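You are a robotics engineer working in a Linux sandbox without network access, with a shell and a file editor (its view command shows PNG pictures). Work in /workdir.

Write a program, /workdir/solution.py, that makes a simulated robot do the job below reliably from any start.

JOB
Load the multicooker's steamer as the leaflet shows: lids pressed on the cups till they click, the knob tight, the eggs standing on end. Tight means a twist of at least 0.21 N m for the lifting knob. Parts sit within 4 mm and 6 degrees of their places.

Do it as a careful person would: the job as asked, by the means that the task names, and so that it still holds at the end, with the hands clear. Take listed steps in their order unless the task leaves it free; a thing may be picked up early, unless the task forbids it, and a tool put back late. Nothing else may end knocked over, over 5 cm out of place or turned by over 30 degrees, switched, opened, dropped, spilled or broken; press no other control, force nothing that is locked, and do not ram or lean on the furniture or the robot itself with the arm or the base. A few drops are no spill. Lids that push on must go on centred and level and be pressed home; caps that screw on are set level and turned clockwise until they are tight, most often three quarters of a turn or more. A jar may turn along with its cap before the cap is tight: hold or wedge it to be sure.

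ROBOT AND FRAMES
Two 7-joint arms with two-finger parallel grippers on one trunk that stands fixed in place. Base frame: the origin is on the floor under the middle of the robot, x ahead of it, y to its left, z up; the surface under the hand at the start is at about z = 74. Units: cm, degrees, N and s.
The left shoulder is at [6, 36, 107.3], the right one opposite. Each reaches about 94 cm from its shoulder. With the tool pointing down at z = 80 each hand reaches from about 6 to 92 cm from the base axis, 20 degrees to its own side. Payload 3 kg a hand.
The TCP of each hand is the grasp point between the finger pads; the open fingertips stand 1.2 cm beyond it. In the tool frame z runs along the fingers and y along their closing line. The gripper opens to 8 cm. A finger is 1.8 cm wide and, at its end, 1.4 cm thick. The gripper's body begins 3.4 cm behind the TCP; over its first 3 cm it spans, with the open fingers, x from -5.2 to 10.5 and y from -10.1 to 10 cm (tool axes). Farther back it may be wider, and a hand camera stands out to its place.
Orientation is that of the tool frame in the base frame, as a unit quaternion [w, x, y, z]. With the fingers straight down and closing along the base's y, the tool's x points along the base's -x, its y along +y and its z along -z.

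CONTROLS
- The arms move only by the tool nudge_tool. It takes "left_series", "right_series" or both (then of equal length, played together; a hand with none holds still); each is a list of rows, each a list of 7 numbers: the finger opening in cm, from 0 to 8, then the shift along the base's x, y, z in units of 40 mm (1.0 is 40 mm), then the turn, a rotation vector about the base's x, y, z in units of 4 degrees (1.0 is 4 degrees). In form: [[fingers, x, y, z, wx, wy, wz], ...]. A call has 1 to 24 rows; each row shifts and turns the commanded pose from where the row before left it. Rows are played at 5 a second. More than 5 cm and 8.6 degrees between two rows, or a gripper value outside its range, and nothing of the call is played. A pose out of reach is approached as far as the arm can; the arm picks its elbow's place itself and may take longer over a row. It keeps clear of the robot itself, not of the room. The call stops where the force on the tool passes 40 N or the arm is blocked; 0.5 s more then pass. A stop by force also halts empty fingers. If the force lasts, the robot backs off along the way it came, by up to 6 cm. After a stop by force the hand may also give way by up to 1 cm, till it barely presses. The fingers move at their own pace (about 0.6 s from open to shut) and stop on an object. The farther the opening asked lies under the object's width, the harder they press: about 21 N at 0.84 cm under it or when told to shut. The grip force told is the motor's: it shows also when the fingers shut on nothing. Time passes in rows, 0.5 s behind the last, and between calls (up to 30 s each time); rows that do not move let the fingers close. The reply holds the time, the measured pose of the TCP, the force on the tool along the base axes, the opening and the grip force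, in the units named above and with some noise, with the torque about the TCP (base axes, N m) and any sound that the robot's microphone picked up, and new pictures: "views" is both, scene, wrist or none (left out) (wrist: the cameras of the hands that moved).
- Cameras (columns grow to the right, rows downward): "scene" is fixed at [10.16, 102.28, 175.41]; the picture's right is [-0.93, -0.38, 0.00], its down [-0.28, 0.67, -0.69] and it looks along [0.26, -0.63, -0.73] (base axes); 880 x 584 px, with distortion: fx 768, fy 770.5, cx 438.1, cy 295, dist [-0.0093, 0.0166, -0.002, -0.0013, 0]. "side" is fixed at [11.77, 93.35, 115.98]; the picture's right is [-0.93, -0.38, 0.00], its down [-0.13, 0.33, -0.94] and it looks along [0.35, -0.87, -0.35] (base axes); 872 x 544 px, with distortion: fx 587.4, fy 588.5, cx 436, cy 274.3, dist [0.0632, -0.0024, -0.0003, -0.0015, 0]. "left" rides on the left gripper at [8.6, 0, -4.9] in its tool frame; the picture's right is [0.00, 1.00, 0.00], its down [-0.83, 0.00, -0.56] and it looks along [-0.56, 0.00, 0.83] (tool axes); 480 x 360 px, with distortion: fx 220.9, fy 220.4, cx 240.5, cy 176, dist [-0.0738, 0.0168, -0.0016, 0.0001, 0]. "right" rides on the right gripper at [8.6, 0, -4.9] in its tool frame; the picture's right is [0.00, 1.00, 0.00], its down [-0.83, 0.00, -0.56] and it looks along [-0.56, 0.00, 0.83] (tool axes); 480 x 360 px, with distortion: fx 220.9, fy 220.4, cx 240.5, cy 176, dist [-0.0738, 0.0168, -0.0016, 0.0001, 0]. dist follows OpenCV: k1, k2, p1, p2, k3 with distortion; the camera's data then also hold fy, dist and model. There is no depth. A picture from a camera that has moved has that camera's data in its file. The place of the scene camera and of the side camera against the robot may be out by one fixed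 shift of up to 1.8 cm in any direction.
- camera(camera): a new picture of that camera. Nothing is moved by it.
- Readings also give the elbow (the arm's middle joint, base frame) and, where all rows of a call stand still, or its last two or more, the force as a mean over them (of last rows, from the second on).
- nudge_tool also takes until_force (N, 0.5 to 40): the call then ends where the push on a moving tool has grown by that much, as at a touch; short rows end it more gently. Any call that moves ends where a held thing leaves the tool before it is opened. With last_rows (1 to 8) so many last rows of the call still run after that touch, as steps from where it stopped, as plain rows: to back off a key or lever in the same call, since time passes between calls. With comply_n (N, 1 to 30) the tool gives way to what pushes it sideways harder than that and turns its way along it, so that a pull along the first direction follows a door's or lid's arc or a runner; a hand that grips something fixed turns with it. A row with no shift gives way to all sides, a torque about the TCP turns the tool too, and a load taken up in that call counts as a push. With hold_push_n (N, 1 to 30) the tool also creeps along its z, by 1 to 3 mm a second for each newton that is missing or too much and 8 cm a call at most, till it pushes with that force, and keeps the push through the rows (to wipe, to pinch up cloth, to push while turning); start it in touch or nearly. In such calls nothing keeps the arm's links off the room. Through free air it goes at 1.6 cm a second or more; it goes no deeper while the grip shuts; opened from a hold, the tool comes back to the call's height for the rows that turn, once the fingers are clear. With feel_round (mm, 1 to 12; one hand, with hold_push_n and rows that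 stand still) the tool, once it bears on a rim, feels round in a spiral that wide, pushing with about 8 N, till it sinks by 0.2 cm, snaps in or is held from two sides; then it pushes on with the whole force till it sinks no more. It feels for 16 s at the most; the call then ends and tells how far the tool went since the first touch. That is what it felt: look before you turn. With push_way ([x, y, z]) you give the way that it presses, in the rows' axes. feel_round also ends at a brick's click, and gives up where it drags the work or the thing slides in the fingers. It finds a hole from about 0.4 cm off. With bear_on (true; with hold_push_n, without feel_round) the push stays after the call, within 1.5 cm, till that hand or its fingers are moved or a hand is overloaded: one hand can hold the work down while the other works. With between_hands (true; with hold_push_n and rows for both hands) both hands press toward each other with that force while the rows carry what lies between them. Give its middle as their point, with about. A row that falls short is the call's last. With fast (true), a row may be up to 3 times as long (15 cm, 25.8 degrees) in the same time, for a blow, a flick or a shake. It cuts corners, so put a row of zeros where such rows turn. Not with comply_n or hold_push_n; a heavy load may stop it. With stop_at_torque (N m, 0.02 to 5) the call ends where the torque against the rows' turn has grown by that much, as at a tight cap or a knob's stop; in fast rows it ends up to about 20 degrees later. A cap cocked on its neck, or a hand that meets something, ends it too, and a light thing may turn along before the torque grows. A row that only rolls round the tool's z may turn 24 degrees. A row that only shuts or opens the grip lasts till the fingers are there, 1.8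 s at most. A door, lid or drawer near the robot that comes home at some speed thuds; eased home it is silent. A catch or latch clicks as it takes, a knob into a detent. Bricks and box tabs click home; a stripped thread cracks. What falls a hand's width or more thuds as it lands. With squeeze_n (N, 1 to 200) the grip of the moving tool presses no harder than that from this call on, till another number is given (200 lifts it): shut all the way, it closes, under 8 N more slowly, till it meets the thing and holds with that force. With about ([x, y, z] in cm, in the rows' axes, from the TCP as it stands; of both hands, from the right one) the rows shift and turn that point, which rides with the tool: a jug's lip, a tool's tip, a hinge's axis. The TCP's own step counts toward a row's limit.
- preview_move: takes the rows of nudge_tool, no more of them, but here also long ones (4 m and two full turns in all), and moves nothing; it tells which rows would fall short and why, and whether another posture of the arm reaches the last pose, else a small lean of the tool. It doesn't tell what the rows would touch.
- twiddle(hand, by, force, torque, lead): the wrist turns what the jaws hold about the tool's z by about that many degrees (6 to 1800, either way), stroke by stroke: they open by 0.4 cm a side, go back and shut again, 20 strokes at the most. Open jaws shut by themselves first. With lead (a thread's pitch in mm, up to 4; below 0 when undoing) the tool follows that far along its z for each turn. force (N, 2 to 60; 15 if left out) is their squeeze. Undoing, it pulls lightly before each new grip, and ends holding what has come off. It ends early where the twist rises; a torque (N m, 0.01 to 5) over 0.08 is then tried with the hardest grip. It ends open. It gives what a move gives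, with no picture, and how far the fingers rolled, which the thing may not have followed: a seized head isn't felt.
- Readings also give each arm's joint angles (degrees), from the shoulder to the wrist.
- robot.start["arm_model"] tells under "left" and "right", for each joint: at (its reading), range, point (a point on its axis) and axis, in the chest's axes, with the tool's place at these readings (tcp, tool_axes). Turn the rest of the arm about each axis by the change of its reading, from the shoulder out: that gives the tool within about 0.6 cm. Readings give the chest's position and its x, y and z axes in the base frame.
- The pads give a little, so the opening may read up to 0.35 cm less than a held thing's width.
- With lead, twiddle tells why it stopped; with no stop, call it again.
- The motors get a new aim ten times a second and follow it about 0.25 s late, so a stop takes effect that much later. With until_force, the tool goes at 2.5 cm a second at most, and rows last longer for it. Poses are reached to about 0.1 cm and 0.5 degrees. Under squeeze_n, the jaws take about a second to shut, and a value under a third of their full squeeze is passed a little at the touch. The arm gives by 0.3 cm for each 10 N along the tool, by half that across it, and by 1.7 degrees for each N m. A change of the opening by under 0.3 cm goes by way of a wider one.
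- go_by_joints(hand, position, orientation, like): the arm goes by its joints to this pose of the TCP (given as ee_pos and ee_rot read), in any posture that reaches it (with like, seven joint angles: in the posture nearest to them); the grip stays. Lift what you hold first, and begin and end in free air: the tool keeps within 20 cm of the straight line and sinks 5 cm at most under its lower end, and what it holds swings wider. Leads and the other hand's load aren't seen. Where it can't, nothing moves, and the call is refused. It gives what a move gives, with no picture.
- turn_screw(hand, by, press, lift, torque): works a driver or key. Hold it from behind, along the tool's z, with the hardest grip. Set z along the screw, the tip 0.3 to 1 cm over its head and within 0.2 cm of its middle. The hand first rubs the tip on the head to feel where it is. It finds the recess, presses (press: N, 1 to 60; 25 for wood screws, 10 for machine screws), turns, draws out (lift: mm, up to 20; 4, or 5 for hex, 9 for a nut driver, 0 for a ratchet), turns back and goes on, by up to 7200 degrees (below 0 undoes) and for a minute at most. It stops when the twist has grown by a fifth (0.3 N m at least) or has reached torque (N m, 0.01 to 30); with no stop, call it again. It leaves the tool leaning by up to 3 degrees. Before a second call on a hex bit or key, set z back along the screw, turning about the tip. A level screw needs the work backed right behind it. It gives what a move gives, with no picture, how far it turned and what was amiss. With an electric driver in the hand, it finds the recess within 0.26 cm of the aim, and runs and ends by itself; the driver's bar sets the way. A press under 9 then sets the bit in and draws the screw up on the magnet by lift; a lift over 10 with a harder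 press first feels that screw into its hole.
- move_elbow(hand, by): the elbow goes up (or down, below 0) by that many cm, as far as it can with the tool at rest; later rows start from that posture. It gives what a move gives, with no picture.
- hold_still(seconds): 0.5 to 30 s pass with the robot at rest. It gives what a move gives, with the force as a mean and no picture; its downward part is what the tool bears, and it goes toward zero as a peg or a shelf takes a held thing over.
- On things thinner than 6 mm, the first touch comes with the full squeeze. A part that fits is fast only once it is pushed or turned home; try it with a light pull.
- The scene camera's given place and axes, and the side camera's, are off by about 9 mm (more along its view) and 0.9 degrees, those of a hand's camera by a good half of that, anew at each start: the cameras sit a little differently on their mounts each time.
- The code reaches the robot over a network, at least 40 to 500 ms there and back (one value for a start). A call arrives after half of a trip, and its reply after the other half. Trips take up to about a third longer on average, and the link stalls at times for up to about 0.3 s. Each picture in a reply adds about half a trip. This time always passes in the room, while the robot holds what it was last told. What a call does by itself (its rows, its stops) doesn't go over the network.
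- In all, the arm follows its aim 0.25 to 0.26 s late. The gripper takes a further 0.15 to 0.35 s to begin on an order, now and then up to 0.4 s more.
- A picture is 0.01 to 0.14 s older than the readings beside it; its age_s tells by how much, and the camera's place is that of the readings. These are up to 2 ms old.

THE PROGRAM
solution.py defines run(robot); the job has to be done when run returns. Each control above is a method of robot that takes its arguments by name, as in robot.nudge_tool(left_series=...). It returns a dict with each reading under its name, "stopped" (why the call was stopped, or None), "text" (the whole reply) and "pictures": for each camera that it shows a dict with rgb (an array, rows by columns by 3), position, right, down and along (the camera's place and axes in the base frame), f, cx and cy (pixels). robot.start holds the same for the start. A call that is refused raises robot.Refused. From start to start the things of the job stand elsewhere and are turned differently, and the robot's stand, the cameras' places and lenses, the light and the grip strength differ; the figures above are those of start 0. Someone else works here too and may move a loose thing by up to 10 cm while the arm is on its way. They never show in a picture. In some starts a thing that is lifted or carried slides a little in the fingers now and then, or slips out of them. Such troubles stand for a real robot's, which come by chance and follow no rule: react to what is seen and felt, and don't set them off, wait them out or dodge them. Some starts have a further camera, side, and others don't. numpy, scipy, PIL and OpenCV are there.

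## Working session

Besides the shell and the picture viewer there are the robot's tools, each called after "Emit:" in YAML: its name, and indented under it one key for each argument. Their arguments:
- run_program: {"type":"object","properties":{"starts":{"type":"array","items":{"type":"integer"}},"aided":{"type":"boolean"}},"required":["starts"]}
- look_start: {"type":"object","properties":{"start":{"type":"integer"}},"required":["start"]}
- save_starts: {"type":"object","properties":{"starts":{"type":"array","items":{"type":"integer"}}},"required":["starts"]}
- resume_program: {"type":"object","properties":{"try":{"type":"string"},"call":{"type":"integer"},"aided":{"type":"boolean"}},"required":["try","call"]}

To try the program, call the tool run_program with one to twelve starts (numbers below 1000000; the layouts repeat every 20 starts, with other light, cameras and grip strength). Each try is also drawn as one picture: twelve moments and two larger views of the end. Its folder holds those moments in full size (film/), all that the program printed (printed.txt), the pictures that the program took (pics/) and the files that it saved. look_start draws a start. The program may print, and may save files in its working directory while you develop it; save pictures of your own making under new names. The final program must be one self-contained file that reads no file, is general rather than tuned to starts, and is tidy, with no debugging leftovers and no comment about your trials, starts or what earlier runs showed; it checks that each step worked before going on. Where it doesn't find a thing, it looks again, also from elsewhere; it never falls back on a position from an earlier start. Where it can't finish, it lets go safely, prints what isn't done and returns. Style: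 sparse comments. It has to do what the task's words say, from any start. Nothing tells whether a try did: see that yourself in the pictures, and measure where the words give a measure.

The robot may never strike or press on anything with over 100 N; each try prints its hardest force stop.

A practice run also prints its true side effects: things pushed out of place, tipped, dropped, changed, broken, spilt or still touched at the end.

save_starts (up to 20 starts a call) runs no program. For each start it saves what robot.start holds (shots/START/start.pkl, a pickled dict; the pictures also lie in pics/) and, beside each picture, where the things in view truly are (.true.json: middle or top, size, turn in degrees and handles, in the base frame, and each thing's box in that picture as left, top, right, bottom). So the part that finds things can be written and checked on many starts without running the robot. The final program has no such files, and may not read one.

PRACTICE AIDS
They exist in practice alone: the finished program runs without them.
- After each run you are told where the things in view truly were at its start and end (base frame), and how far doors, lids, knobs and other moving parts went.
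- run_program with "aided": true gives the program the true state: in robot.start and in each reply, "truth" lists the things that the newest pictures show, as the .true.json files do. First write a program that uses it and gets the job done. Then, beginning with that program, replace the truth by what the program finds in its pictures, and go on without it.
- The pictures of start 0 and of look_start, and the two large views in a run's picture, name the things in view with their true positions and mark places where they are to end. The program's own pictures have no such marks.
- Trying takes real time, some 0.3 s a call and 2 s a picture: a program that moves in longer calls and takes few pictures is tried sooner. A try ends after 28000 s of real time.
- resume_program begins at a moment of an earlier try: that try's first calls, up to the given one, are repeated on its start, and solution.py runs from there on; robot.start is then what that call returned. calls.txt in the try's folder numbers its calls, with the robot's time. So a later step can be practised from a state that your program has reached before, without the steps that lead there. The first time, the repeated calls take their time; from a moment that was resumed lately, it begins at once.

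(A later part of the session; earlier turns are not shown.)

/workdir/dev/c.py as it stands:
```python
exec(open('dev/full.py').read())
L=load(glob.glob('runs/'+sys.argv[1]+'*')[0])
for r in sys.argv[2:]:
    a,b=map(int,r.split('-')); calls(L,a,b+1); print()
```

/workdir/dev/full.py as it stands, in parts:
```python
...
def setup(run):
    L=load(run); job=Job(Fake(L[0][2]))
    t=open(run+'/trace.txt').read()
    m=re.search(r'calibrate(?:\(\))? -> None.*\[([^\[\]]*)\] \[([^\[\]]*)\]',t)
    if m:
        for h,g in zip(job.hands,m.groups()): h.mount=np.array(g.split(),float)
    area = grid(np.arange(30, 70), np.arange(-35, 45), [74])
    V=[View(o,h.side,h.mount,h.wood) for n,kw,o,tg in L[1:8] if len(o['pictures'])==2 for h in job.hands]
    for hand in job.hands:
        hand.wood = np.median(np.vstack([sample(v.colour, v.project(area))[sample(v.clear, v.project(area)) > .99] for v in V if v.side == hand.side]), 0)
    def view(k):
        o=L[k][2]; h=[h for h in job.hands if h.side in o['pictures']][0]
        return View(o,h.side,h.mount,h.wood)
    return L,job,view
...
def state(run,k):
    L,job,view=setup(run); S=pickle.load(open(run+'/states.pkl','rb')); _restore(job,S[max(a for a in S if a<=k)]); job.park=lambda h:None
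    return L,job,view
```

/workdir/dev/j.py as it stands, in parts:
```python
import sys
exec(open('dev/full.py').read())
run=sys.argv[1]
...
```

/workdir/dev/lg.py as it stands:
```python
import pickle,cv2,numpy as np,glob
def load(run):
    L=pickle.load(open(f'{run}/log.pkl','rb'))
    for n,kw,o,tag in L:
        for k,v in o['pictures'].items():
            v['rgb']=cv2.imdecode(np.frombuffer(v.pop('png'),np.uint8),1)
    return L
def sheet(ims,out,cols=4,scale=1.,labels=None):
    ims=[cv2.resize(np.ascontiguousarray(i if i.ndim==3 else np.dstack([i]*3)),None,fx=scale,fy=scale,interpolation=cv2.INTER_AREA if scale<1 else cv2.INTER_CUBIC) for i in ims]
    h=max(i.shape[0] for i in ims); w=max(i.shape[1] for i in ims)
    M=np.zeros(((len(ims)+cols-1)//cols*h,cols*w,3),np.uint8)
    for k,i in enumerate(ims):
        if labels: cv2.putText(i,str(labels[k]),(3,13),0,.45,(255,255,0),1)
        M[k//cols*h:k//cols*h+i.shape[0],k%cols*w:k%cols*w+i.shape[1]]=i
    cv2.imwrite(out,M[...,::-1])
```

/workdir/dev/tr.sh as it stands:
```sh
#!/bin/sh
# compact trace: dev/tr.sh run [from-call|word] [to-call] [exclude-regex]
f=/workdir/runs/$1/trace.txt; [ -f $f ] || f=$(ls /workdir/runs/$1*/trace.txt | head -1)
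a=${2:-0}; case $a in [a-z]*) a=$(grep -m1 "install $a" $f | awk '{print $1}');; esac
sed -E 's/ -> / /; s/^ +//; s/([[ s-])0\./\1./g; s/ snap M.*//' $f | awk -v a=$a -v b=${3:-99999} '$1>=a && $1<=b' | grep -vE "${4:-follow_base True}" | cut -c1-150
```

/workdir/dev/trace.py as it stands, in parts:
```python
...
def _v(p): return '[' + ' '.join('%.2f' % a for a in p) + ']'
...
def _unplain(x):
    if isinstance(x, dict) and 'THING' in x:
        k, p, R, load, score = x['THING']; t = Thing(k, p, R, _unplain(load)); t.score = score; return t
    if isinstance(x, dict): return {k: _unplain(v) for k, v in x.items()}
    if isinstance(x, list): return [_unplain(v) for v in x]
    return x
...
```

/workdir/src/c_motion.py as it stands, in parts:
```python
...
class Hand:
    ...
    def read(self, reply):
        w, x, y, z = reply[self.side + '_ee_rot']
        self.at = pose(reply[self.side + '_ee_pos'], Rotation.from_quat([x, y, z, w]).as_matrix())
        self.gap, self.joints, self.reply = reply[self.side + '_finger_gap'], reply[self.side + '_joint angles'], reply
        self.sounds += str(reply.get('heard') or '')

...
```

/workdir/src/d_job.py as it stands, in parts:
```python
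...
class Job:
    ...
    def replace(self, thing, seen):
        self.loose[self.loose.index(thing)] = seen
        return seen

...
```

Emit:
run_program:
  starts: [80,81,82,83,84,85,86,87,88,89,90,91]

```text
start 80: the program ran to its end; ended at 1363 s after 409 calls; force stops 0; side effects: none; picture: runs/027_start80/film.png
truly, at the start (base frame, cm): steamer base middle [49.8, 4.0, 79.7], turned -41.0 degrees; pudding cup middle [29.7, 19.4, 76.1], turned 39.0 degrees; pudding cup middle [35.5, 52.2, 76.1], turned -6.0 degrees; pudding cup middle [32.2, 40.8, 76.1], turned 28.0 degrees; pudding cup middle [37.2, 30.2, 76.1], turned -125.0 degrees; spacer sleeve middle [54.5, 47.0, 77.4], turned 78.0 degrees; egg rack middle [52.5, 33.6, 75.0], turned -91.0 degrees; brown egg middle [45.6, -18.7, 77.5], turned -91.0 degrees; brown egg middle [45.5, -25.5, 77.5], turned -91.0 degrees; brown egg middle [45.4, -32.3, 77.5], turned -91.0 degrees; brown egg middle [52.4, -18.8, 77.5], turned -91.0 degrees; brown egg middle [52.3, -25.6, 77.5], turned -91.0 degrees; brown egg middle [52.2, -32.4, 77.5], turned -91.0 degrees; cup lid middle [26.5, -12.5, 75.1], turned -19.0 degrees; cup lid middle [28.9, -22.5, 75.1], turned -120.0 degrees; cup lid middle [29.5, 4.5, 75.1], turned 147.0 degrees
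truly, at the end (base frame, cm): steamer base middle [49.8, 4.0, 79.7], turned -41.0 degrees; pudding cup middle [55.4, 4.3, 76.5], turned -12.0 degrees; pudding cup middle [49.4, 9.6, 76.5], turned -77.0 degrees; pudding cup middle [44.1, 3.7, 76.5], turned -111.0 degrees; pudding cup middle [50.2, -1.5, 76.5], turned 134.0 degrees; spacer sleeve middle [49.8, 4.0, 79.0], turned 34.0 degrees; egg rack middle [49.8, 4.0, 83.4], turned -103.0 degrees; brown egg middle [45.6, -18.7, 77.5], turned -91.0 degrees; brown egg middle [45.5, -25.5, 77.5], turned -91.0 degrees; brown egg middle [45.4, -32.3, 77.5], turned -91.0 degrees; brown egg middle [52.4, -18.8, 77.5], turned -91.0 degrees; brown egg middle [52.3, -25.6, 77.5], turned -91.0 degrees; brown egg middle [52.2, -32.4, 77.5], turned -91.0 degrees; cup lid middle [50.2, -1.5, 79.2], turned 0.0 degrees; cup lid middle [44.1, 3.7, 79.2], turned -71.0 degrees; cup lid middle [55.4, 4.3, 79.2], turned 115.0 degrees
Trying again: the knob does not sit right.
Giving up: the knob could not be put in its place.
Not done: 6 egg(s) not in place, 1 knob(s) not in place, knob not tight.

start 81: the program ran to its end; ended at 1331 s after 466 calls; force stops 1, the hardest at 40 N; side effects: none; picture: runs/027_start81/film.png
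truly, at the start (base frame, cm): steamer base middle [51.7, 8.8, 79.7], turned -85.0 degrees; pudding cup middle [35.8, 18.8, 76.1], turned 156.0 degrees; pudding cup middle [35.7, 53.8, 76.1], turned 92.0 degrees; pudding cup middle [35.6, 35.6, 76.1], turned 29.0 degrees; pudding cup middle [37.7, 44.7, 76.1], turned -102.0 degrees; spacer sleeve middle [25.9, 34.1, 77.4], turned -28.0 degrees; egg rack middle [55.4, 35.5, 75.0], turned 139.0 degrees; brown egg middle [52.2, -7.8, 77.5], turned -102.0 degrees; brown egg middle [50.9, -14.5, 77.5], turned -102.0 degrees; brown egg middle [49.5, -21.1, 77.5], turned -102.0 degrees; brown egg middle [58.9, -9.2, 77.5], turned -102.0 degrees; brown egg middle [57.5, -15.9, 77.5], turned -102.0 degrees; brown egg middle [56.2, -22.5, 77.5], turned -102.0 degrees; cup lid middle [29.9, -6.7, 75.1], turned -103.0 degrees; cup lid middle [29.3, -18.4, 75.1], turned -109.0 degrees; cup lid middle [33.6, 5.7, 75.1], turned 4.0 degrees
truly, at the end (base frame, cm): steamer base middle [51.7, 8.8, 79.7], turned -85.0 degrees; pudding cup middle [56.0, 5.2, 76.5], turned 131.0 degrees; pudding cup middle [47.3, 12.4, 76.5], turned 72.0 degrees; pudding cup middle [48.1, 4.5, 76.5], turned -46.0 degrees; pudding cup middle [55.3, 13.1, 76.5], turned 124.0 degrees; spacer sleeve middle [51.6, 8.8, 79.0], turned -91.0 degrees; egg rack middle [51.6, 8.8, 83.4], turned 95.0 degrees; brown egg middle [56.7, 12.4, 84.2], turned -166.0 degrees; brown egg middle [57.3, 6.3, 84.2], turned -96.0 degrees; brown egg middle [52.2, 2.7, 84.2], turned -56.0 degrees; brown egg middle [51.1, 15.0, 84.2], turned -46.0 degrees; brown egg middle [46.0, 11.4, 84.2], turned -157.0 degrees; brown egg middle [46.6, 5.2, 84.2], turned -96.0 degrees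; cup lid middle [55.3, 13.1, 79.2], turned -87.0 degrees; cup lid middle [47.3, 12.4, 79.2], turned -104.0 degrees; cup lid middle [56.0, 5.2, 79.2], turned 9.0 degrees
Trying again: the knob slipped out of the fingers.
The steamer is loaded.

start 82: the program ran to its end; ended at 1327 s after 438 calls; force stops 0; side effects: none; picture: runs/027_start82/film.png
truly, at the start (base frame, cm): steamer base middle [49.6, 6.0, 79.7], turned -90.0 degrees; pudding cup middle [40.8, 47.6, 76.1], turned 50.0 degrees; pudding cup middle [31.9, 32.7, 76.1], turned 90.0 degrees; pudding cup middle [33.5, 7.9, 76.1], turned 120.0 degrees; pudding cup middle [33.0, 20.3, 76.1], turned -86.0 degrees; spacer sleeve middle [52.0, 19.3, 77.4], turned 33.0 degrees; egg rack middle [57.4, 38.9, 75.0], turned 81.0 degrees; brown egg middle [52.9, -17.7, 77.5], turned -59.0 degrees; brown egg middle [56.4, -23.5, 77.5], turned -59.0 degrees; brown egg middle [59.8, -29.4, 77.5], turned -59.0 degrees; brown egg middle [58.7, -14.2, 77.5], turned -59.0 degrees; brown egg middle [62.2, -20.1, 77.5], turned -59.0 degrees; brown egg middle [65.7, -25.9, 77.5], turned -59.0 degrees; cup lid middle [29.3, -3.8, 75.1], turned -139.0 degrees; cup lid middle [32.3, -16.2, 75.1], turned -72.0 degrees; cup lid middle [40.7, -9.5, 75.1], turned 0.0 degrees
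truly, at the end (base frame, cm): steamer base middle [49.5, 6.0, 79.7], turned -90.0 degrees; pudding cup middle [45.6, 9.9, 76.5], turned 29.0 degrees; pudding cup middle [45.5, 2.1, 76.5], turned 9.0 degrees; pudding cup middle [53.4, 9.9, 76.5], turned 119.0 degrees; pudding cup middle [53.4, 2.0, 76.5], turned -136.0 degrees; spacer sleeve middle [49.4, 6.0, 79.0], turned 33.0 degrees; egg rack middle [49.5, 5.9, 83.4], turned 29.0 degrees; brown egg middle [49.6, 12.1, 84.2], turned 71.0 degrees; brown egg middle [44.1, 9.1, 84.2], turned -40.0 degrees; brown egg middle [49.4, -0.2, 84.2], turned -19.0 degrees; brown egg middle [54.9, 9.0, 84.2], turned -72.0 degrees; brown egg middle [54.8, 2.8, 84.2], turned 167.0 degrees; brown egg middle [44.1, 2.9, 84.2], turned -50.0 degrees; cup lid middle [53.4, 2.0, 79.2], turned -88.0 degrees; cup lid middle [45.5, 2.1, 79.2], turned -116.0 degrees; cup lid middle [53.4, 9.9, 79.2], turned 19.0 degrees
The steamer is loaded.

start 83: the program ran to its end; ended at 1436 s after 513 calls; force stops 0; side effects: none; picture: runs/027_start83/film.png
truly, at the start (base frame, cm): steamer base middle [47.0, 11.1, 79.7], turned 89.0 degrees; pudding cup middle [29.6, 19.1, 76.1], turned -41.0 degrees; pudding cup middle [29.9, 43.7, 76.1], turned 132.0 degrees; pudding cup middle [46.3, 27.9, 76.1], turned 156.0 degrees; pudding cup middle [32.6, 34.8, 76.1], turned -65.0 degrees; spacer sleeve middle [41.0, 44.8, 77.4], turned -139.0 degrees; egg rack middle [61.3, 39.1, 75.0], turned 175.0 degrees; brown egg middle [48.8, -5.2, 77.5], turned -90.0 degrees; brown egg middle [48.9, -12.0, 77.5], turned -90.0 degrees; brown egg middle [48.9, -18.8, 77.5], turned -90.0 degrees; brown egg middle [55.6,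 -5.2, 77.5], turned -90.0 degrees; brown egg middle [55.7, -12.0, 77.5], turned -90.0 degrees; brown egg middle [55.7, -18.8, 77.5], turned -90.0 degrees; cup lid middle [34.7, -6.8, 75.1], turned 90.0 degrees; cup lid middle [26.7, -14.9, 75.1], turned -103.0 degrees; cup lid middle [31.0, 3.1, 75.1], turned -2.0 degrees
truly, at the end (base frame, cm): steamer base middle [47.1, 11.1, 79.7], turned 88.0 degrees; pudding cup middle [51.0, 7.1, 76.5], turned -23.0 degrees; pudding cup middle [43.1, 7.3, 76.5], turned 21.0 degrees; pudding cup middle [51.1, 15.0, 76.5], turned -165.0 degrees; pudding cup middle [43.2, 15.2, 76.5], turned -17.0 degrees; spacer sleeve middle [47.2, 11.1, 79.0], turned -152.0 degrees; egg rack middle [47.1, 11.1, 83.4], turned 148.0 degrees; brown egg middle [52.5, 14.0, 84.2], turned -161.0 degrees; brown egg middle [47.3, 17.3, 84.2], turned -10.0 degrees; brown egg middle [52.3, 7.8, 84.2], turned -141.0 degrees; brown egg middle [41.6, 8.2, 84.2], turned 143.0 degrees; brown egg middle [46.9, 4.9, 84.2], turned -71.0 degrees; brown egg middle [41.8, 14.4, 84.2], turned -137.0 degrees; cup lid middle [51.0, 7.1, 79.2], turned 118.0 degrees; cup lid middle [43.2, 15.2, 79.2], turned -34.0 degrees; cup lid middle [51.1, 15.0, 79.2], turned -4.0 degrees
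Trying again: the sleeve slipped out of the fingers.
The steamer is loaded.

start 84: the program ran to its end; ended at 1394 s after 523 calls; force stops 0; side effects: none; picture: runs/027_start84/film.png
truly, at the start (base frame, cm): steamer base middle [62.6, 9.9, 79.7], turned -155.0 degrees; pudding cup middle [35.7, 17.1, 76.1], turned -151.0 degrees; pudding cup middle [48.8, 29.1, 76.1], turned -145.0 degrees; pudding cup middle [45.2, 17.9, 76.1], turned 61.0 degrees; pudding cup middle [45.0, 48.4, 76.1], turned -118.0 degrees; spacer sleeve middle [42.9, 6.5, 77.4], turned 79.0 degrees; egg rack middle [72.1, 41.1, 75.0], turned 30.0 degrees; brown egg middle [60.2, -11.8, 77.5], turned -82.0 degrees; brown egg middle [61.2, -18.5, 77.5], turned -82.0 degrees; brown egg middle [62.1, -25.3, 77.5], turned -82.0 degrees; brown egg middle [66.9, -10.8, 77.5], turned -82.0 degrees; brown egg middle [67.9, -17.6, 77.5], turned -82.0 degrees; brown egg middle [47.6, -40.3, 76.8], turned -110.0 degrees; cup lid middle [39.3, -12.9, 75.1], turned -101.0 degrees; cup lid middle [38.8, -23.4, 75.1], turned -114.0 degrees; cup lid middle [50.1, -11.0, 75.1], turned 55.0 degrees
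truly, at the end (base frame, cm): steamer base middle [62.6, 9.9, 79.7], turned -155.0 degrees; pudding cup middle [60.7, 4.6, 76.5], turned 144.0 degrees; pudding cup middle [64.6, 15.1, 76.5], turned 160.0 degrees; pudding cup middle [67.9, 7.9, 76.5], turned 67.0 degrees; pudding cup middle [57.4, 11.8, 76.5], turned -172.0 degrees; spacer sleeve middle [62.6, 9.9, 79.0], turned 75.0 degrees; egg rack middle [62.6, 9.9, 83.4], turned 25.0 degrees; brown egg middle [68.3, 12.5, 84.2], turned -47.0 degrees; brown egg middle [57.6, 13.4, 84.2], turned -37.0 degrees; brown egg middle [62.1, 3.7, 84.2], turned -47.0 degrees; brown egg middle [63.2, 16.0, 84.2], turned -97.0 degrees; brown egg middle [67.7, 6.3, 84.2], turned -126.0 degrees; brown egg middle [57.0, 7.2, 84.2], turned 91.0 degrees; cup lid middle [64.6, 15.1, 79.2], turned 14.0 degrees; cup lid middle [57.4, 11.8, 79.2], turned -129.0 degrees; cup lid middle [67.9, 7.9, 79.2], turned 50.0 degrees
Trying again: the egg does not sit right.
The steamer is loaded.

start 85: the program ran to its end; ended at 1427 s after 497 calls; force stops 0; side effects: none; picture: runs/027_start85/film.png
truly, at the start (base frame, cm): steamer base middle [48.5, 4.7, 79.7], turned -91.0 degrees; pudding cup middle [36.0, 30.1, 76.1], turned 168.0 degrees; pudding cup middle [28.0, 39.1, 76.1], turned 100.0 degrees; pudding cup middle [28.4, 12.9, 76.1], turned 49.0 degrees; pudding cup middle [29.5, 51.4, 76.1], turned -142.0 degrees; spacer sleeve middle [27.1, 27.0, 77.4], turned 93.0 degrees; egg rack middle [51.9, 41.6, 75.0], turned 104.0 degrees; brown egg middle [53.7, -11.5, 77.5], turned -91.0 degrees; brown egg middle [53.5, -18.3, 77.5], turned -91.0 degrees; brown egg middle [53.4, -25.1, 77.5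], turned -91.0 degrees; brown egg middle [60.5, -11.6, 77.5], turned -91.0 degrees; brown egg middle [60.3, -18.4, 77.5], turned -91.0 degrees; brown egg middle [57.4, -36.4, 76.8], turned 58.0 degrees; cup lid middle [28.5, -3.1, 75.1], turned -99.0 degrees; cup lid middle [28.9, -20.6, 75.1], turned 95.0 degrees; cup lid middle [33.4, -11.6, 75.1], turned -75.0 degrees
truly, at the end (base frame, cm): steamer base middle [43.0, 2.6, 79.7], turned -89.0 degrees; pudding cup middle [46.9, 6.6, 76.5], turned 179.0 degrees; pudding cup middle [39.0, 6.5, 76.5], turned 1.0 degrees; pudding cup middle [46.9, -1.2, 76.5], turned -49.0 degrees; pudding cup middle [39.1, -1.5, 76.5], turned 99.0 degrees; spacer sleeve middle [43.0, 2.6, 79.0], turned 64.0 degrees; egg rack middle [42.9, 2.6, 83.4], turned 31.0 degrees; brown egg middle [42.8, 8.8, 84.2], turned -60.0 degrees; brown egg middle [48.4, -0.4, 84.2], turned -100.0 degrees; brown egg middle [43.1, -3.6, 84.2], turned -39.0 degrees; brown egg middle [48.2, 5.8, 84.2], turned -69.0 degrees; brown egg middle [37.5, 5.6, 84.2], turned -100.0 degrees; brown egg middle [37.6, -0.6, 84.2], turned 90.0 degrees; cup lid middle [46.9, 6.6, 79.2], turned -79.0 degrees; cup lid middle [39.0, 6.5, 79.2], turned 96.0 degrees; cup lid middle [46.9, -1.2, 79.2], turned -63.0 degrees
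The steamer is loaded.

start 86: the program ran to its end; ended at 1345 s after 442 calls; force stops 0; side effects: none; picture: runs/027_start86/film.png
truly, at the start (base frame, cm): steamer base middle [60.2, 15.7, 79.7], turned -129.0 degrees; pudding cup middle [45.6, 33.3, 76.1], turned -94.0 degrees; pudding cup middle [37.2, 27.4, 76.1], turned 76.0 degrees; pudding cup middle [41.8, 14.9, 76.1], turned 55.0 degrees; pudding cup middle [37.3, 49.8, 76.1], turned -88.0 degrees; spacer sleeve middle [48.2, 45.0, 77.4], turned -113.0 degrees; egg rack middle [62.7, 45.0, 75.0], turned 13.0 degrees; brown egg middle [57.9, -9.2, 77.5], turned -90.0 degrees; brown egg middle [57.9, -16.0, 77.5], turned -90.0 degrees; brown egg middle [57.9, -22.8, 77.5], turned -90.0 degrees; brown egg middle [64.7, -9.2, 77.5], turned -90.0 degrees; brown egg middle [64.7, -16.0, 77.5], turned -90.0 degrees; brown egg middle [76.8, -26.2, 76.8], turned -111.0 degrees; cup lid middle [48.2, -6.4, 75.1], turned -110.0 degrees; cup lid middle [38.0, -11.8, 75.1], turned -63.0 degrees; cup lid middle [34.9, -1.5, 75.1], turned -102.0 degrees
truly, at the end (base frame, cm): steamer base middle [60.2, 15.6, 79.7], turned -128.0 degrees; pudding cup middle [60.8, 10.1, 76.5], turned 173.0 degrees; pudding cup middle [59.5, 21.2, 76.5], turned 58.0 degrees; pudding cup middle [65.7, 16.3, 76.5], turned 77.0 degrees; pudding cup middle [54.7, 14.9, 76.5], turned -126.0 degrees; spacer sleeve middle [60.2, 15.7, 79.0], turned -150.0 degrees; egg rack middle [60.2, 15.6, 83.4], turned -8.0 degrees; brown egg middle [64.0, 20.5, 84.2], turned -18.0 degrees; brown egg middle [66.3, 14.8, 84.2], turned -78.0 degrees; brown egg middle [56.4, 10.7, 84.2], turned -59.0 degrees;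 brown egg middle [57.9, 21.4, 84.2], turned -49.0 degrees; brown egg middle [54.0, 16.5, 84.2], turned -79.0 degrees; brown egg middle [62.5, 9.9, 84.2], turned -50.0 degrees; cup lid middle [65.7, 16.3, 79.2], turned -77.0 degrees; cup lid middle [59.5, 21.2, 79.2], turned -40.0 degrees; cup lid middle [60.8, 10.1, 79.2], turned -100.0 degrees
The steamer is loaded.

start 87: the program ran to its end; ended at 1270 s after 460 calls; force stops 0; side effects: none; picture: runs/027_start87/film.png
truly, at the start (base frame, cm): steamer base middle [57.6, 18.3, 79.7], turned 175.0 degrees; pudding cup middle [33.0, 37.3, 76.1], turned 94.0 degrees; pudding cup middle [34.3, 47.1, 76.1], turned -176.0 degrees; pudding cup middle [32.8, 12.4, 76.1], turned -115.0 degrees; pudding cup middle [42.1, 15.5, 76.1], turned 131.0 degrees; spacer sleeve middle [39.2, 34.9, 77.4], turned 110.0 degrees; egg rack middle [55.3, 44.2, 75.0], turned -113.0 degrees; brown egg middle [51.4, -14.5, 77.5], turned -70.0 degrees; brown egg middle [53.7, -20.8, 77.5], turned -70.0 degrees; brown egg middle [56.1, -27.2, 77.5], turned -70.0 degrees; brown egg middle [57.8, -12.1, 77.5], turned -70.0 degrees; brown egg middle [60.1, -18.5, 77.5], turned -70.0 degrees; brown egg middle [62.5, -24.9, 77.5], turned -70.0 degrees; cup lid middle [30.0, -7.1, 75.1], turned -54.0 degrees; cup lid middle [31.9, -19.2, 75.1], turned -69.0 degrees; cup lid middle [39.1, 3.5, 75.1], turned 128.0 degrees
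truly, at the end (base frame, cm): steamer base middle [57.5, 18.1, 79.7], turned 174.0 degrees; pudding cup middle [53.2, 14.6, 76.5], turned -13.0 degrees; pudding cup middle [54.0, 22.5, 76.5], turned 148.0 degrees; pudding cup middle [61.0, 13.8, 76.5], turned -111.0 degrees; pudding cup middle [61.8, 21.5, 76.5], turned -175.0 degrees; spacer sleeve middle [57.6, 18.0, 79.0], turned 106.0 degrees; egg rack middle [57.5, 18.1, 83.4], turned -127.0 degrees; brown egg middle [55.0, 23.8, 84.2], turned -46.0 degrees; brown egg middle [63.7, 17.4, 84.2], turned -76.0 degrees; brown egg middle [53.8, 13.1, 84.2], turned -41.0 degrees; brown egg middle [61.2, 23.1, 84.2], turned 68.0 degrees; brown egg middle [51.3, 18.8, 84.2], turned 14.0 degrees; brown egg middle [60.0, 12.4, 84.2], turned -6.0 degrees; cup lid middle [61.0, 13.8, 79.2], turned -10.0 degrees; cup lid middle [53.2, 14.6, 79.2], turned -116.0 degrees; cup lid middle [61.8, 21.5, 79.2], turned -168.0 degrees
Trying again: the lid is not between the fingers.
The steamer is loaded.

start 88: the program ran to its end; ended at 1390 s after 437 calls; force stops 0; side effects: none; picture: runs/027_start88/film.png
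truly, at the start (base frame, cm): steamer base middle [54.7, 2.8, 79.7], turned 0.0 degrees; pudding cup middle [38.6, -4.6, 76.1], turned 162.0 degrees; pudding cup middle [30.7, 26.0, 76.1], turned -43.0 degrees; pudding cup middle [34.6, 35.1, 76.1], turned 94.0 degrees; pudding cup middle [41.0, 19.8, 76.1], turned 148.0 degrees; spacer sleeve middle [45.5, 48.3, 77.4], turned 124.0 degrees; egg rack middle [59.2, 33.2, 75.0], turned -159.0 degrees; brown egg middle [54.9, -13.4, 77.5], turned -116.0 degrees; brown egg middle [51.9, -19.5, 77.5], turned -116.0 degrees; brown egg middle [48.9, -25.6, 77.5], turned -116.0 degrees; brown egg middle [61.0, -16.4, 77.5], turned -116.0 degrees; brown egg middle [58.0, -22.5, 77.5], turned -116.0 degrees; brown egg middle [47.7, -38.3, 76.8], turned -11.0 degrees; cup lid middle [29.2, -5.3, 75.1], turned 172.0 degrees; cup lid middle [28.9, -23.9, 75.1], turned -127.0 degrees; cup lid middle [34.6, -13.7, 75.1], turned -78.0 degrees
truly, at the end (base frame, cm): steamer base middle [54.7, 2.8, 79.7], turned 0.0 degrees; pudding cup middle [58.7, -1.1, 76.5], turned 163.0 degrees; pudding cup middle [50.7, -1.3, 76.5], turned -112.0 degrees; pudding cup middle [50.7, 6.8, 76.5], turned -166.0 degrees; pudding cup middle [58.6, 6.7, 76.5], turned 79.0 degrees; spacer sleeve middle [54.7, 2.8, 79.0], turned 74.0 degrees; egg rack middle [54.6, 2.8, 83.4], turned -180.0 degrees; brown egg middle [57.7, 8.1, 84.2], turned 174.0 degrees; brown egg middle [51.5, 8.1, 84.2], turned 14.0 degrees; brown egg middle [57.8, -2.6, 84.2], turned -46.0 degrees; brown egg middle [60.8, 2.8, 84.2], turned -166.0 degrees; brown egg middle [48.4, 2.8, 84.2], turned -136.0 degrees; brown egg middle [51.6, -2.6, 84.2], turned 49.0 degrees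; cup lid middle [58.6, 6.7, 79.2], turned -178.0 degrees; cup lid middle [50.7, 6.8, 79.2], turned -57.0 degrees; cup lid middle [58.7, -1.1, 79.2], turned -28.0 degrees
The steamer is loaded.

start 89: the program ran to its end; ended at 1349 s after 459 calls; force stops 0; side effects: none; picture: runs/027_start89/film.png
truly, at the start (base frame, cm): steamer base middle [54.9, 0.0, 79.7], turned 78.0 degrees; pudding cup middle [38.1, 5.4, 76.1], turned 17.0 degrees; pudding cup middle [26.0, 21.6, 76.1], turned 93.0 degrees; pudding cup middle [34.2, 17.7, 76.1], turned -64.0 degrees; pudding cup middle [40.6, 41.8, 76.1], turned 81.0 degrees; spacer sleeve middle [29.7, 6.5, 77.4], turned -24.0 degrees; egg rack middle [52.6, 25.7, 75.0], turned 102.0 degrees; brown egg middle [53.2, -17.0, 77.5], turned -103.0 degrees; brown egg middle [51.7, -23.6, 77.5], turned -103.0 degrees; brown egg middle [50.1, -30.2, 77.5], turned -103.0 degrees; brown egg middle [59.9, -18.6, 77.5], turned -103.0 degrees; brown egg middle [58.3, -25.2, 77.5], turned -103.0 degrees; brown egg middle [44.4, -40.6, 76.8], turned -94.0 degrees; cup lid middle [36.0, -17.8, 75.1], turned -77.0 degrees; cup lid middle [27.4, -23.2, 75.1], turned -120.0 degrees; cup lid middle [31.8, -5.6, 75.1], turned -19.0 degrees
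truly, at the end (base frame, cm): steamer base middle [54.9, 0.0, 79.7], turned 78.0 degrees; pudding cup middle [59.5, 3.1, 76.5], turned -4.0 degrees; pudding cup middle [50.1, -3.0, 76.5], turned 81.0 degrees; pudding cup middle [57.8, -4.7, 76.5], turned -76.0 degrees; pudding cup middle [51.8, 4.6, 76.5], turned 60.0 degrees; spacer sleeve middle [54.8, 0.0, 79.0], turned -13.0 degrees; egg rack middle [54.8, 0.0, 83.4], turned 78.0 degrees; brown egg middle [60.7, 2.0, 84.2], turned -175.0 degrees; brown egg middle [50.2, 4.2, 84.2], turned 15.0 degrees; brown egg middle [53.6, -6.0, 84.2], turned -65.0 degrees; brown egg middle [56.1, 6.1, 84.2], turned -56.0 degrees; brown egg middle [59.4, -4.1, 84.2], turned -175.0 degrees; brown egg middle [48.9, -1.9, 84.2], turned -75.0 degrees; cup lid middle [57.8, -4.7, 79.2], turned -149.0 degrees; cup lid middle [50.1, -3.0, 79.2], turned -162.0 degrees; cup lid middle [59.5, 3.1, 79.2], turned -20.0 degrees
The steamer is loaded.

start 90: the program ran to its end; ended at 1541 s after 534 calls; force stops 0; side effects: none; picture: runs/027_start90/film.png
truly, at the start (base frame, cm): steamer base middle [70.9, 12.6, 79.7], turned 17.0 degrees; pudding cup middle [42.5, 11.5, 76.1], turned 168.0 degrees; pudding cup middle [53.2, 47.6, 76.1], turned 140.0 degrees; pudding cup middle [47.3, 21.2, 76.1], turned -90.0 degrees; pudding cup middle [43.1, 32.1, 76.1], turned -179.0 degrees; spacer sleeve middle [52.6, 39.3, 77.4], turned -174.0 degrees; egg rack middle [77.5, 36.8, 75.0], turned 86.0 degrees; brown egg middle [66.3, -12.4, 77.5], turned -100.0 degrees; brown egg middle [65.1, -19.1, 77.5], turned -100.0 degrees; brown egg middle [63.9, -25.8, 77.5], turned -100.0 degrees; brown egg middle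 [73.0, -13.7, 77.5], turned -100.0 degrees; brown egg middle [71.8, -20.4, 77.5], turned -100.0 degrees; brown egg middle [65.5, -43.2, 76.2], turned -78.0 degrees; cup lid middle [41.3, -1.8, 75.1], turned 50.0 degrees; cup lid middle [42.8, -12.8, 75.1], turned -75.0 degrees; cup lid middle [50.8, -3.3, 75.1], turned 135.0 degrees
truly, at the end (base frame, cm): steamer base middle [70.8, 12.6, 79.7], turned 17.0 degrees; pudding cup middle [73.4, 17.6, 76.5], turned 126.0 degrees; pudding cup middle [65.8, 15.3, 76.5], turned 98.0 degrees; pudding cup middle [75.7, 10.0, 76.5], turned -62.0 degrees; pudding cup middle [68.2, 7.7, 76.5], turned 88.0 degrees; spacer sleeve middle [70.8, 12.6, 79.0], turned 164.0 degrees; egg rack middle [70.8, 12.6, 83.4], turned 77.0 degrees; brown egg middle [76.7, 14.5, 84.2], turned -50.0 degrees; brown egg middle [72.2, 18.7, 84.2], turned -123.0 degrees; brown egg middle [69.5, 6.6, 84.2], turned -73.0 degrees; brown egg middle [75.4, 8.4, 84.2], turned 48.0 degrees; brown egg middle [66.2, 16.8, 84.2], turned -79.0 degrees; brown egg middle [64.9, 10.8, 84.2], turned -68.0 degrees; cup lid middle [73.4, 17.6, 79.2], turned 148.0 degrees; cup lid middle [68.2, 7.7, 79.2], turned -104.0 degrees; cup lid middle [75.7, 10.0, 79.2], turned -178.0 degrees
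Trying again: the egg does not sit right.
The steamer is loaded.

start 91: the program ran to its end; ended at 1299 s after 456 calls; force stops 0; side effects: none; picture: runs/027_start91/film.png
truly, at the start (base frame, cm): steamer base middle [52.1, 5.5, 79.7], turned 142.0 degrees; pudding cup middle [24.7, 18.3, 76.1], turned 74.0 degrees; pudding cup middle [28.0, 34.7, 76.1], turned 17.0 degrees; pudding cup middle [32.9, 13.4, 76.1], turned 10.0 degrees; pudding cup middle [35.9, 51.7, 76.1], turned 21.0 degrees; spacer sleeve middle [45.6, 42.2, 77.4], turned -76.0 degrees; egg rack middle [63.1, 31.3, 75.0], turned 12.0 degrees; brown egg middle [47.9, -14.2, 77.5], turned -90.0 degrees; brown egg middle [47.9, -21.0, 77.5], turned -90.0 degrees; brown egg middle [47.9, -27.8, 77.5], turned -90.0 degrees; brown egg middle [54.7, -14.2, 77.5], turned -90.0 degrees; brown egg middle [54.7, -21.0, 77.5], turned -90.0 degrees; brown egg middle [44.6, -34.6, 76.8], turned 167.0 degrees; cup lid middle [36.9, -13.0, 75.1], turned -97.0 degrees; cup lid middle [27.0, -20.0, 75.1], turned -69.0 degrees; cup lid middle [34.2, 5.2, 75.1], turned -110.0 degrees
truly, at the end (base frame, cm): steamer base middle [52.1, 5.5, 79.7], turned 142.0 degrees; pudding cup middle [52.7, 0.0, 76.5], turned 56.0 degrees; pudding cup middle [46.5, 4.8, 76.5], turned -102.0 degrees; pudding cup middle [57.7, 6.2, 76.5], turned 41.0 degrees; pudding cup middle [51.5, 11.0, 76.5], turned -42.0 degrees; spacer sleeve middle [52.1, 5.5, 79.0], turned -114.0 degrees; egg rack middle [52.1, 5.5, 83.4], turned -38.0 degrees; brown egg middle [52.9, 11.6, 84.2], turned -58.0 degrees; brown egg middle [47.2, 9.3, 84.2], turned 22.0 degrees; brown egg middle [51.2, -0.6,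 84.2], turned -48.0 degrees; brown egg middle [57.8, 7.8, 84.2], turned -88.0 degrees; brown egg middle [57.0, 1.7, 84.2], turned -169.0 degrees; brown egg middle [46.4, 3.2, 84.2], turned -51.0 degrees; cup lid middle [52.7, 0.0, 79.2], turned -106.0 degrees; cup lid middle [46.5, 4.8, 79.2], turned -18.0 degrees; cup lid middle [57.7, 6.2, 79.2], turned -78.0 degrees
The steamer is loaded.
```

```bash
cd /workdir; dev/tr.sh 027_start80 knob | head -40; echo; dev/tr.sh 027_start81 knob | head -30
```

```text
238 follow_base False s.68
238 examine 1v rack[49.78 3.98 82.32] y138.6 s.72 off[.01 .02 -.07]
238 install knob 612s
240 route Plan(4.0 right knob grasp<36 -37 78 y10 p0> release<50 4 88 y49 p0>)
242 spot knob[35.66 -37.44 74.00] s.52
246 pick knob[.01 .01 3.76] t179.6 gap 3.06
251 check_grip knob[.02 .01 3.69] t179.6
258 twiddle [('the grip shut on nothing', 140.0)]
263 twiddle [('the grip shut on nothing', 140.0), ('the jaws are shut, and hold nothing', .0)]
265 screw_on True off[.22 .31 .94]  M0.01
268 examine 1v knob[49.83 4.01 85.60] t0.1 s.06 off[.04 -.01 1.21]
274 examine 3v knob[50.03 4.10 85.62] t0.5 s.04 off[.22 .05 1.23]
281 examine 5v knob[49.80 4.03 84.32] t0.5 s-.01 off[-.01 -.02 -.08]
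281 search knob, [49.8   4.03 84.4 ]
287 locate knob x1 knob[55.16 .71 75.43] t88.3 s.42 cpu51
287 examine 2v knob[49.68 4.11 84.40] t1.5 s.06 off[-.09 .02 .00]
296 locate knob x0  cpu17
299 locate knob x1 knob[55.18 .74 75.40] t88.2 s.43 cpu96
299 examine 3v knob[49.74 4.03 84.38] t0.3 s.04 off[-.06 -.01 -.02]
304 locate knob x0  cpu4
304 locate knob x2 knob[22.00 -38.45 74.72] t70.2 s.46 cpu221
311 locate knob x0  cpu4
319 unwind right
323 locate knob x0  cpu5
330 locate knob x0  cpu4
330 locate knob x1 knob[48.15 -1.82 87.16] t175.1 s.44 cpu227
337 locate knob x0  cpu12
337 search knob, [49.8   4.03 74.  ]
340 unwind left
347 locate knob x0  cpu45
347 examine 2v knob[49.82 4.10 84.39] t0.8 s.03 off[.00 .06 -.01]
350 locate knob x1 knob[53.18 9.26 77.15] t89.8 s.51 cpu88
350 examine 3v knob[49.79 4.10 84.38] t0.3 s.03 off[-.01 .08 -.02]
356 locate knob x0  cpu13
362 locate knob x0 
362 locate knob x2 knob[21.86 38.10 74.74] t72.8 s.46 cpu172
365 unwind left
371 locate knob x0 
373 unwind left
382 locate knob x0 

242 follow_base False s.77
242 examine 1v rack[51.66 8.83 82.38] t0.1 y95.5 s.75 off[.04 -.01 -.01]
242 install knob 610s
244 route Plan(1.6 right knob grasp<38 -38 78 y10 p0> release<52 9 88 y55 p0>)
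246 spot knob[38.05 -37.84 73.99] s.51
250 pick knob[-.01 .00 3.67] t179.9 gap 3.08
253 search knob, [ 38.13 -30.49  78.26]
259 locate knob x1 knob[38.30 -29.62 73.99] s.77 cpu16
259 examine 2v knob[51.62 8.84 84.39] off[.00 .00 .00]
267 locate knob x1 knob[38.30 -29.61 73.99] s.65 cpu7
268 route Plan(1.0 right knob grasp<38 -30 78 y20 p0> release<52 9 88 y55 p0>)
270 spot knob[38.28 -29.62 73.99] s.54
274 pick knob[.04 .00 3.64] t179.6 gap 3.08
279 check_grip knob[.06 .00 3.58] t179.6
286 twiddle [(None, 1040.0), (None, 900.0), ('the twist at the wrist rose to the torque asked for', 234.0)]
288 screw_on True off[.01 -.08 .28]  M-.15
291 examine 1v knob[51.63 8.75 84.41] t0.9 s.64 off[.03 -.06 .02]
291 install egg 904s
292 route Plan(4.5 right egg grasp<52 -8 78 y120 p0> release<57 12 85 y66 p0>) cpu4
294 spot egg[52.28 -7.87 74.66] s.73
298 pick egg[-.03 .00 3.42] t179.9 gap 4.31
302 check_grip egg[-.08 .00 3.44] t179.8
307 seat True off[.02 -.07 -.06]  M0.04
310 examine 1v egg[56.68 12.39 81.31] t0.4 s.76 off[-.00 -.07 -.03]
318 examine 3v egg[56.68 12.40 81.27] t0.5 s.82 off[.02 -.01 -.08]
318 install egg 965s
319 route Plan(4.1 right egg grasp<59 -9 78 y70 p0> release<51 15 85 y126 p0>) cpu3
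322 spot egg[58.89 -9.25 74.66] s.75
326 pick egg[-.04 -.01 3.30] t179.8 gap 4.31
330 check_grip egg[-.07 -.01 3.30] t179.8
```

```bash
cd /workdir; python3 dev/c.py 027_start80 250-266; python3 - <<'EOF'
import sys; sys.path.insert(0,'dev')
from lg import *
L=load('runs/027_start81')
print([ (k,L[k][2]['stopped']) for k in range(len(L)) if L[k][2].get('stopped') and '40' in L[k][2]['stopped']])
print([ (k,L[k][2]['stopped'][:150]) for k in range(len(L)) if L[k][2].get('stopped') and 'changed' not in L[k][2]['stopped']])
L=load('runs/027_start80')
print(L[256][2]['text'][:1500])
EOF
grep -h -B1 -A0 "twiddle" runs/02[2347]_*/trace.txt | grep -E "twiddle|feel" | cut -c1-140 | sed -E 's/ +/ /g; s/the twist at the wrist rose to the torque asked for/TQ/; s/stopped in row.*hand.: //' | awk '{$1="";print}' | tr '\n' ';' | cut -c1-3500
```

```text
250 648s nudge r 15 g0.0 [10.53  1.13  2.1 ] {} -> [49.79  3.96 91.62] y48.5 gap 3.06 F [-0.9  1.1 -0.8]  
251 649s nudge r 1 g0.0 [0. 0. 0.] {'views': 'wrist'} -> [49.78  3.96 91.63] y48.5 gap 3.06 F [-0.43 -0.12 -0.2 ]  
252 652s nudge r 4 g0.0 [ 0.02  0.09 -2.04] {'until_force': 8} -> [49.87  3.96 89.68] y49.0 gap 3.06 F [0.  0.8 0.4]  
253 653s nudge r 3 g0.0 [-0.07  0.09 -0.09] {'until_force': 8} -> [49.84  4.08 89.52] y49.0 gap 3.06 F [ 0.4 -0.5  1.6]  
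254 655s nudge r 15 g0.0 [-0.04 -0.03 -1.43] {'until_force': 3} -> [49.82  4.06 89.01] y49.0 gap 3.06 F [-0.9  0.3 -0.5] stopped in row 7 (right hand): the force on the tool changed 
255 656s nudge r 10 g0.0 [-0.02 -0.01 -0.92] {'until_force': 3} -> [49.8   3.99 88.73] y49.0 gap 3.06 F [-1.1 -2.8 -3.7] stopped in row 4 (right hand): the force on the tool changed 
256 679s twidd r 1 g0.0 [0 0 0] {'by': 1080, 'force': 15, 'lead': 1.0, 'torque': 0.26} -> [50.02  4.43 89.1 ] y88.9 gap 0.0 F [0.14 0.07 0.04] the grip shut on nothing 
257 681s nudge r 1 g4.8 [0. 0. 0.] {} -> [50.01  4.43 89.1 ] y88.9 gap 4.83 F [ 0.17 -0.05 -0.05]  
258 682s nudge r 6 g4.8 [0. 0. 0.] {} -> [49.97  4.49 89.  ] y48.8 gap 4.83 F [-0.7 -0.1 -0.4]  
259 684s nudge r 2 g0.0 [0. 0. 0.] {'squeeze_n': 200} -> [49.99  4.48 89.01] y49.0 gap 0.0 F [-0.19  0.1   0.12]  
260 688s nudge r 15 g0.0 [0. 0. 0.] {'stop_at_torque': 0.24} -> [50.04  4.42 89.  ] y34.0 gap 0.0 F [ 0.  -0.4  0.6]  
261 690s twidd r 1 g0.0 [0 0 0] {'by': 1080, 'force': 15, 'lead': 1.0, 'torque': 0.26} -> [50.04  4.42 89.02] y34.1 gap 0.0 F [0.   0.   0.16] the jaws are shut, and hold nothing 
262 691s nudge r 1 g4.8 [0. 0. 0.] {} -> [50.04  4.42 89.02] y34.1 gap 4.76 F [ 0.09 -0.11 -0.01]  
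263 692s nudge r 2 g4.8 [0. 0. 0.] {} -> [50.04  4.42 89.02] y34.1 gap 4.76 F [ 0.  -0.3  0.2]  
264 694s nudge r 2 g0.0 [0. 0. 0.] {'squeeze_n': 200} -> [50.04  4.42 89.02] y34.1 gap 0.02 F [0.03 0.14 0.28]  
265 698s nudge r 15 g0.0 [0. 0. 0.] {'stop_at_torque': 0.24} -> [50.02  4.36 89.03] y19.0 gap 0.02 F [-0.2 -0.3 -0.4]  
266 700s nudge r 2 g3.9 [0. 0. 0.] {'squeeze_n': 200} -> [50.02  4.35 89.03] y19.1 gap 3.89 F [0.11 0.08 0.06]  

[(251, 'stopped in row 13 (right hand): the force on the tool passed its limit at 40 N (the readings are from after the stop); the commanded pose is now the measured one')]
[(251, 'stopped in row 13 (right hand): the force on the tool passed its limit at 40 N (the readings are from after the stop); the commanded pose is now the m'), (284, 'the twist at the wrist rose to the torque asked for'), (288, 'stopped in row 3 (right hand): the torque grew by the amount asked; the commanded pose is now the measured one')]
clock: 679.3
left_ee_pos: [32.04, 58.07, 104.28]
left_ee_rot: [-0.004, -0.339, 0.941, 0.0]
left_force: [-0.2, -0.2, 0.2]
left_mean force: [-0.15, -0.19, 0.05]
left_moment: [-0.02, 0.02, -0.02]
left_finger_gap: 3.6
left_grasp_force: 0.0
left_joint angles: [-33.5, -35.8, -6.6, 156.6, -4.6, 59.5, 3.2]
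left_elbow: [-4.13, 30.38, 137.99]
right_ee_pos: [50.02, 4.43, 89.1]
right_ee_rot: [0.002, -0.7, 0.714, -0.004]
right_force: [0.1, 0.1, -0.2]
right_mean force: [0.14, 0.07, 0.04]
right_moment: [0.01, -0.01, -0.03]
right_finger_gap: 0.0
right_grasp_force: 0.0
right_joint angles: [49.4, 22.3, -6.9, 117.1, 3.2, 40.6, -48.3]
right_elbow: [19.27, -21.76, 133.29]
chest position: [0.01, 0.02, 107.3]
chest axes: [[1.0, 0.0, 0.0], [0.0, 1.0, 0.0], [0.0, 0.0, 1.0]]
fingers rolled: 140.0
strokes: 2
stopped: the grip shut on nothing
 twiddle -> [(None, 1020.0), (None, 900.0), ('TQ', 271.0)]; twiddle -> [(None, 1080.0), (None, 910.0), ('TQ', 184.0)]; twiddle -> [(None, 1050.0), (None, 900.0), ('TQ', 234.0)]; twiddle -> [(None, 1080.0), (None, 930.0), ('TQ', 130.0)]; twiddle -> [(None, 1000.0), (None, 940.0), ('TQ', 234.0)]; twiddle -> [(None, 1040.0), (None, 900.0), ('TQ', 249.0)]; feel_round -> it sank and bears again, or is held from two sides; the commanded pose is now the measured; twiddle -> [(None, 1080.0), (None, 940.0), ('TQ', 135.0)]; twiddle -> [(None, 1010.0), (None, 900.0), ('TQ', 364.0)]; twiddle -> [(None, 1080.0), (None, 930.0), ('TQ', 135.0)]; twiddle -> [(None, 1010.0), (None, 900.0), ('TQ', 261.0)]; twiddle -> [(None, 1010.0), (None, 910.0), ('TQ', 275.0)]; feel_round -> it sank and bears again, or is held from two sides; the commanded pose is now the measure; twiddle -> [(None, 1010.0), (None, 930.0), ('TQ', 235.0)]; twiddle -> [(None, 1040.0), (None, 900.0), ('TQ', 238.0)]; feel_round -> it sank and bears again, or is held from two sides; the commanded pose is now the measure; twiddle -> [(None, 1010.0), (None, 910.0), ('TQ', 274.0)]; feel_round -> it sank and bears again, or is held from two sides; the commanded pose is now the measure; twiddle -> [(None, 1040.0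), (None, 900.0), ('TQ', 234.0)]; twiddle -> [(None, 1080.0), (None, 940.0), ('TQ', 364.0)]; feel_round -> it sank and bears again, or is held from two sides; the commanded pose is now the measure; twiddle -> [(None, 1020.0), (None, 890.0), ('TQ', 272.0)]; twiddle -> [(None, 1020.0), (None, 890.0), ('TQ', 272.0)]; twiddle -> [(None, 1010.0), (None, 900.0), ('TQ', 270.0)]; feel_round -> it sank and bears again, or is held from two sides; the commanded pose is now the measured; twiddle -> [(None, 1080.0), (None, 930.0), ('TQ', 135.0)]; feel_round -> it sank and bears again, or is held from two sides; the commanded pose is now the measure; twiddle -> [(None, 1050.0), (None, 900.0), ('TQ', 209.0)]; twiddle -> [('the grip shut on nothing', 140.0)]; twiddle -> [('the grip shut on nothing', 140.0), ('the jaws are shut, and hold nothing', 0.0)]; twiddle -> [(None, 1040.0), (None, 900.0), ('TQ', 234.0)]; twiddle -> [(None, 1080.0), (None, 940.0), ('TQ', 135.0)]; feel_round -> it sank and bears again, or is held from two sides; the commanded pose is now the measure; twiddle -> [(None, 1040.0), (None, 900.0), ('TQ', 235.0)]; feel_round -> it sank and bears again, or is held from two sides; the commanded pose is now the measure; twiddle -> [(None, 1020.0), (None, 900.0), ('TQ', 251.0)]; twiddle -> [(None, 1080.0), (None, 940.0), ('TQ', 149.0)]; twiddle -> [(None, 1020.0), (None, 890.0), ('TQ', 261.0)]; twiddle -> [(None, 1010.0), (None, 900.0), ('TQ', 261.0)]; twiddle -> [(None, 1010.0), (None, 930.0), ('TQ', 248.0)]; twiddle -> [(None, 1010.0), (None, 900.0), ('TQ', 265.0)]; twiddle -> [(None, 1080.0), (None, 920.0), ('TQ', 184.0)]; twiddle -> [(None, 1080.0), (None, 930.0), ('TQ', 135.0)];
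```

```bash
cd /workdir; cat > dev/t1.py <<'EOF'
exec(open('dev/full.py').read())
for r in sorted(glob.glob('runs/02[47]_*')):
    L=load(r); k=[i for i,l in enumerate(L) if l[0]=='twiddle']
    if not k: continue
    k=k[0]; side=L[k][1]['hand']; e=np.array(L[k+1][2][side+'_ee_pos']); last=[i for i in range(k,k+4) if L[i][0]=='twiddle'][-1]
    S=pickle.load(open(r+'/states.pkl','rb')); J,H=_unplain(S[max(a for a in S if a<=k)]); b=J['base'].p
    j=max(i for i in range(k) if L[i][2].get('pictures'))
    out=''
    for i in range(j+1,k+1):
        o=L[i][2]; d=np.array(o[side+'_ee_pos'])-b
        if o['stopped'] or i>=k-1: out+=' |%s%s F%s'%('T' if i==k else 'f' if 'feel_round' in L[i][1] else '',_v(d).replace('0.','.'),np.array(o.get(side+'_mean force',o[side+'_force'])).round().astype(int))
    print(r[-2:],out)
EOF
python3 dev/t1.py | sed -E 's/ +/ /g; s/\[ /[/g'
```

```text
41 |[.12 -.06 15.00] F[0 0 0] |[.11 -.06 15.00] F[0 0 -1] |f[.06 -.07 14.75] F[0 1 7] |T[.08 -.03 14.44] F[0 0 0]
42 |[.02 .05 15.04] F[0 1 0] |[-.02 .05 14.75] F[2 -3 -8] |T[-.02 .04 14.74] F[0 0 0]
44 |[-.01 .03 14.97] F[0 0 0] |[-.01 .00 14.95] F[0 0 1] |f[-.06 -.07 14.65] F[0 -2 7] |T[.04 .01 14.48] F[0 0 0]
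46 |[.02 -.04 14.85] F[0 -1 -2] |T[-.03 -.05 14.63] F[0 0 0]
47 |[.06 .06 14.63] F[2 1 1] |T[-.01 -.00 14.39] F[0 0 0]
51 |[.06 -.20 15.17] F[1 0 0] |[.09 -.16 15.07] F[-1 0 -1] |f[.04 -.01 14.76] F[-1 2 7] |T[-.01 .04 14.48] F[0 0 0]
53 |[-.05 .03 14.89] F[0 0 0] |[-.03 .05 14.88] F[0 1 0] |f[.04 .04 14.58] F[0 1 7] |T[.00 .00 14.25] F[0 0 0]
80 |[.05 .10 15.01] F[-1 0 0] |[.03 .03 14.73] F[-1 -3 -4] |T[.25 .47 15.10] F[0 0 0]
81 |[.06 -.01 14.63] F[-2 0 0] |T[.04 -.01 14.43] F[0 0 0]
82 |[.08 .00 14.73] F[0 -1 -3] |T[.01 .01 14.62] F[0 0 0]
83 |[-.03 .07 15.09] F[0 -1 0] |[-.03 -.01 14.98] F[-1 0 -1] |f[.02 -.16 14.71] F[1 0 7] |T[.06 -.06 14.47] F[0 0 0]
84 |[.13 .07 14.97] F[-1 -1 0] |[.16 .07 14.96] F[0 0 0] |f[.03 .02 14.71] F[-1 1 7] |T[.01 -.03 14.54] F[0 0 0]
85 |[-.03 .02 14.69] F[-1 0 0] |T[-.02 .04 14.45] F[0 0 0]
86 |[-.05 -.05 14.64] F[1 -1 0] |T[-.03 .06 14.36] F[0 0 0]
87 |[-.04 -.08 14.75] F[3 2 0] |T[.01 -.20 14.60] F[0 0 0]
88 |[.03 .12 14.87] F[0 1 0] |[-.03 .05 14.60] F[0 -1 0] |T[-.03 .01 14.37] F[0 0 0]
89 |[.05 .02 14.64] F[-1 0 -1] |T[.06 .00 14.42] F[0 0 0]
90 |[.05 -.08 14.64] F[0 0 1] |T[.00 -.06 14.49] F[0 0 0]
91 |[-.02 .07 14.70] F[-1 1 0] |T[.02 -.03 14.45] F[0 0 0]
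```

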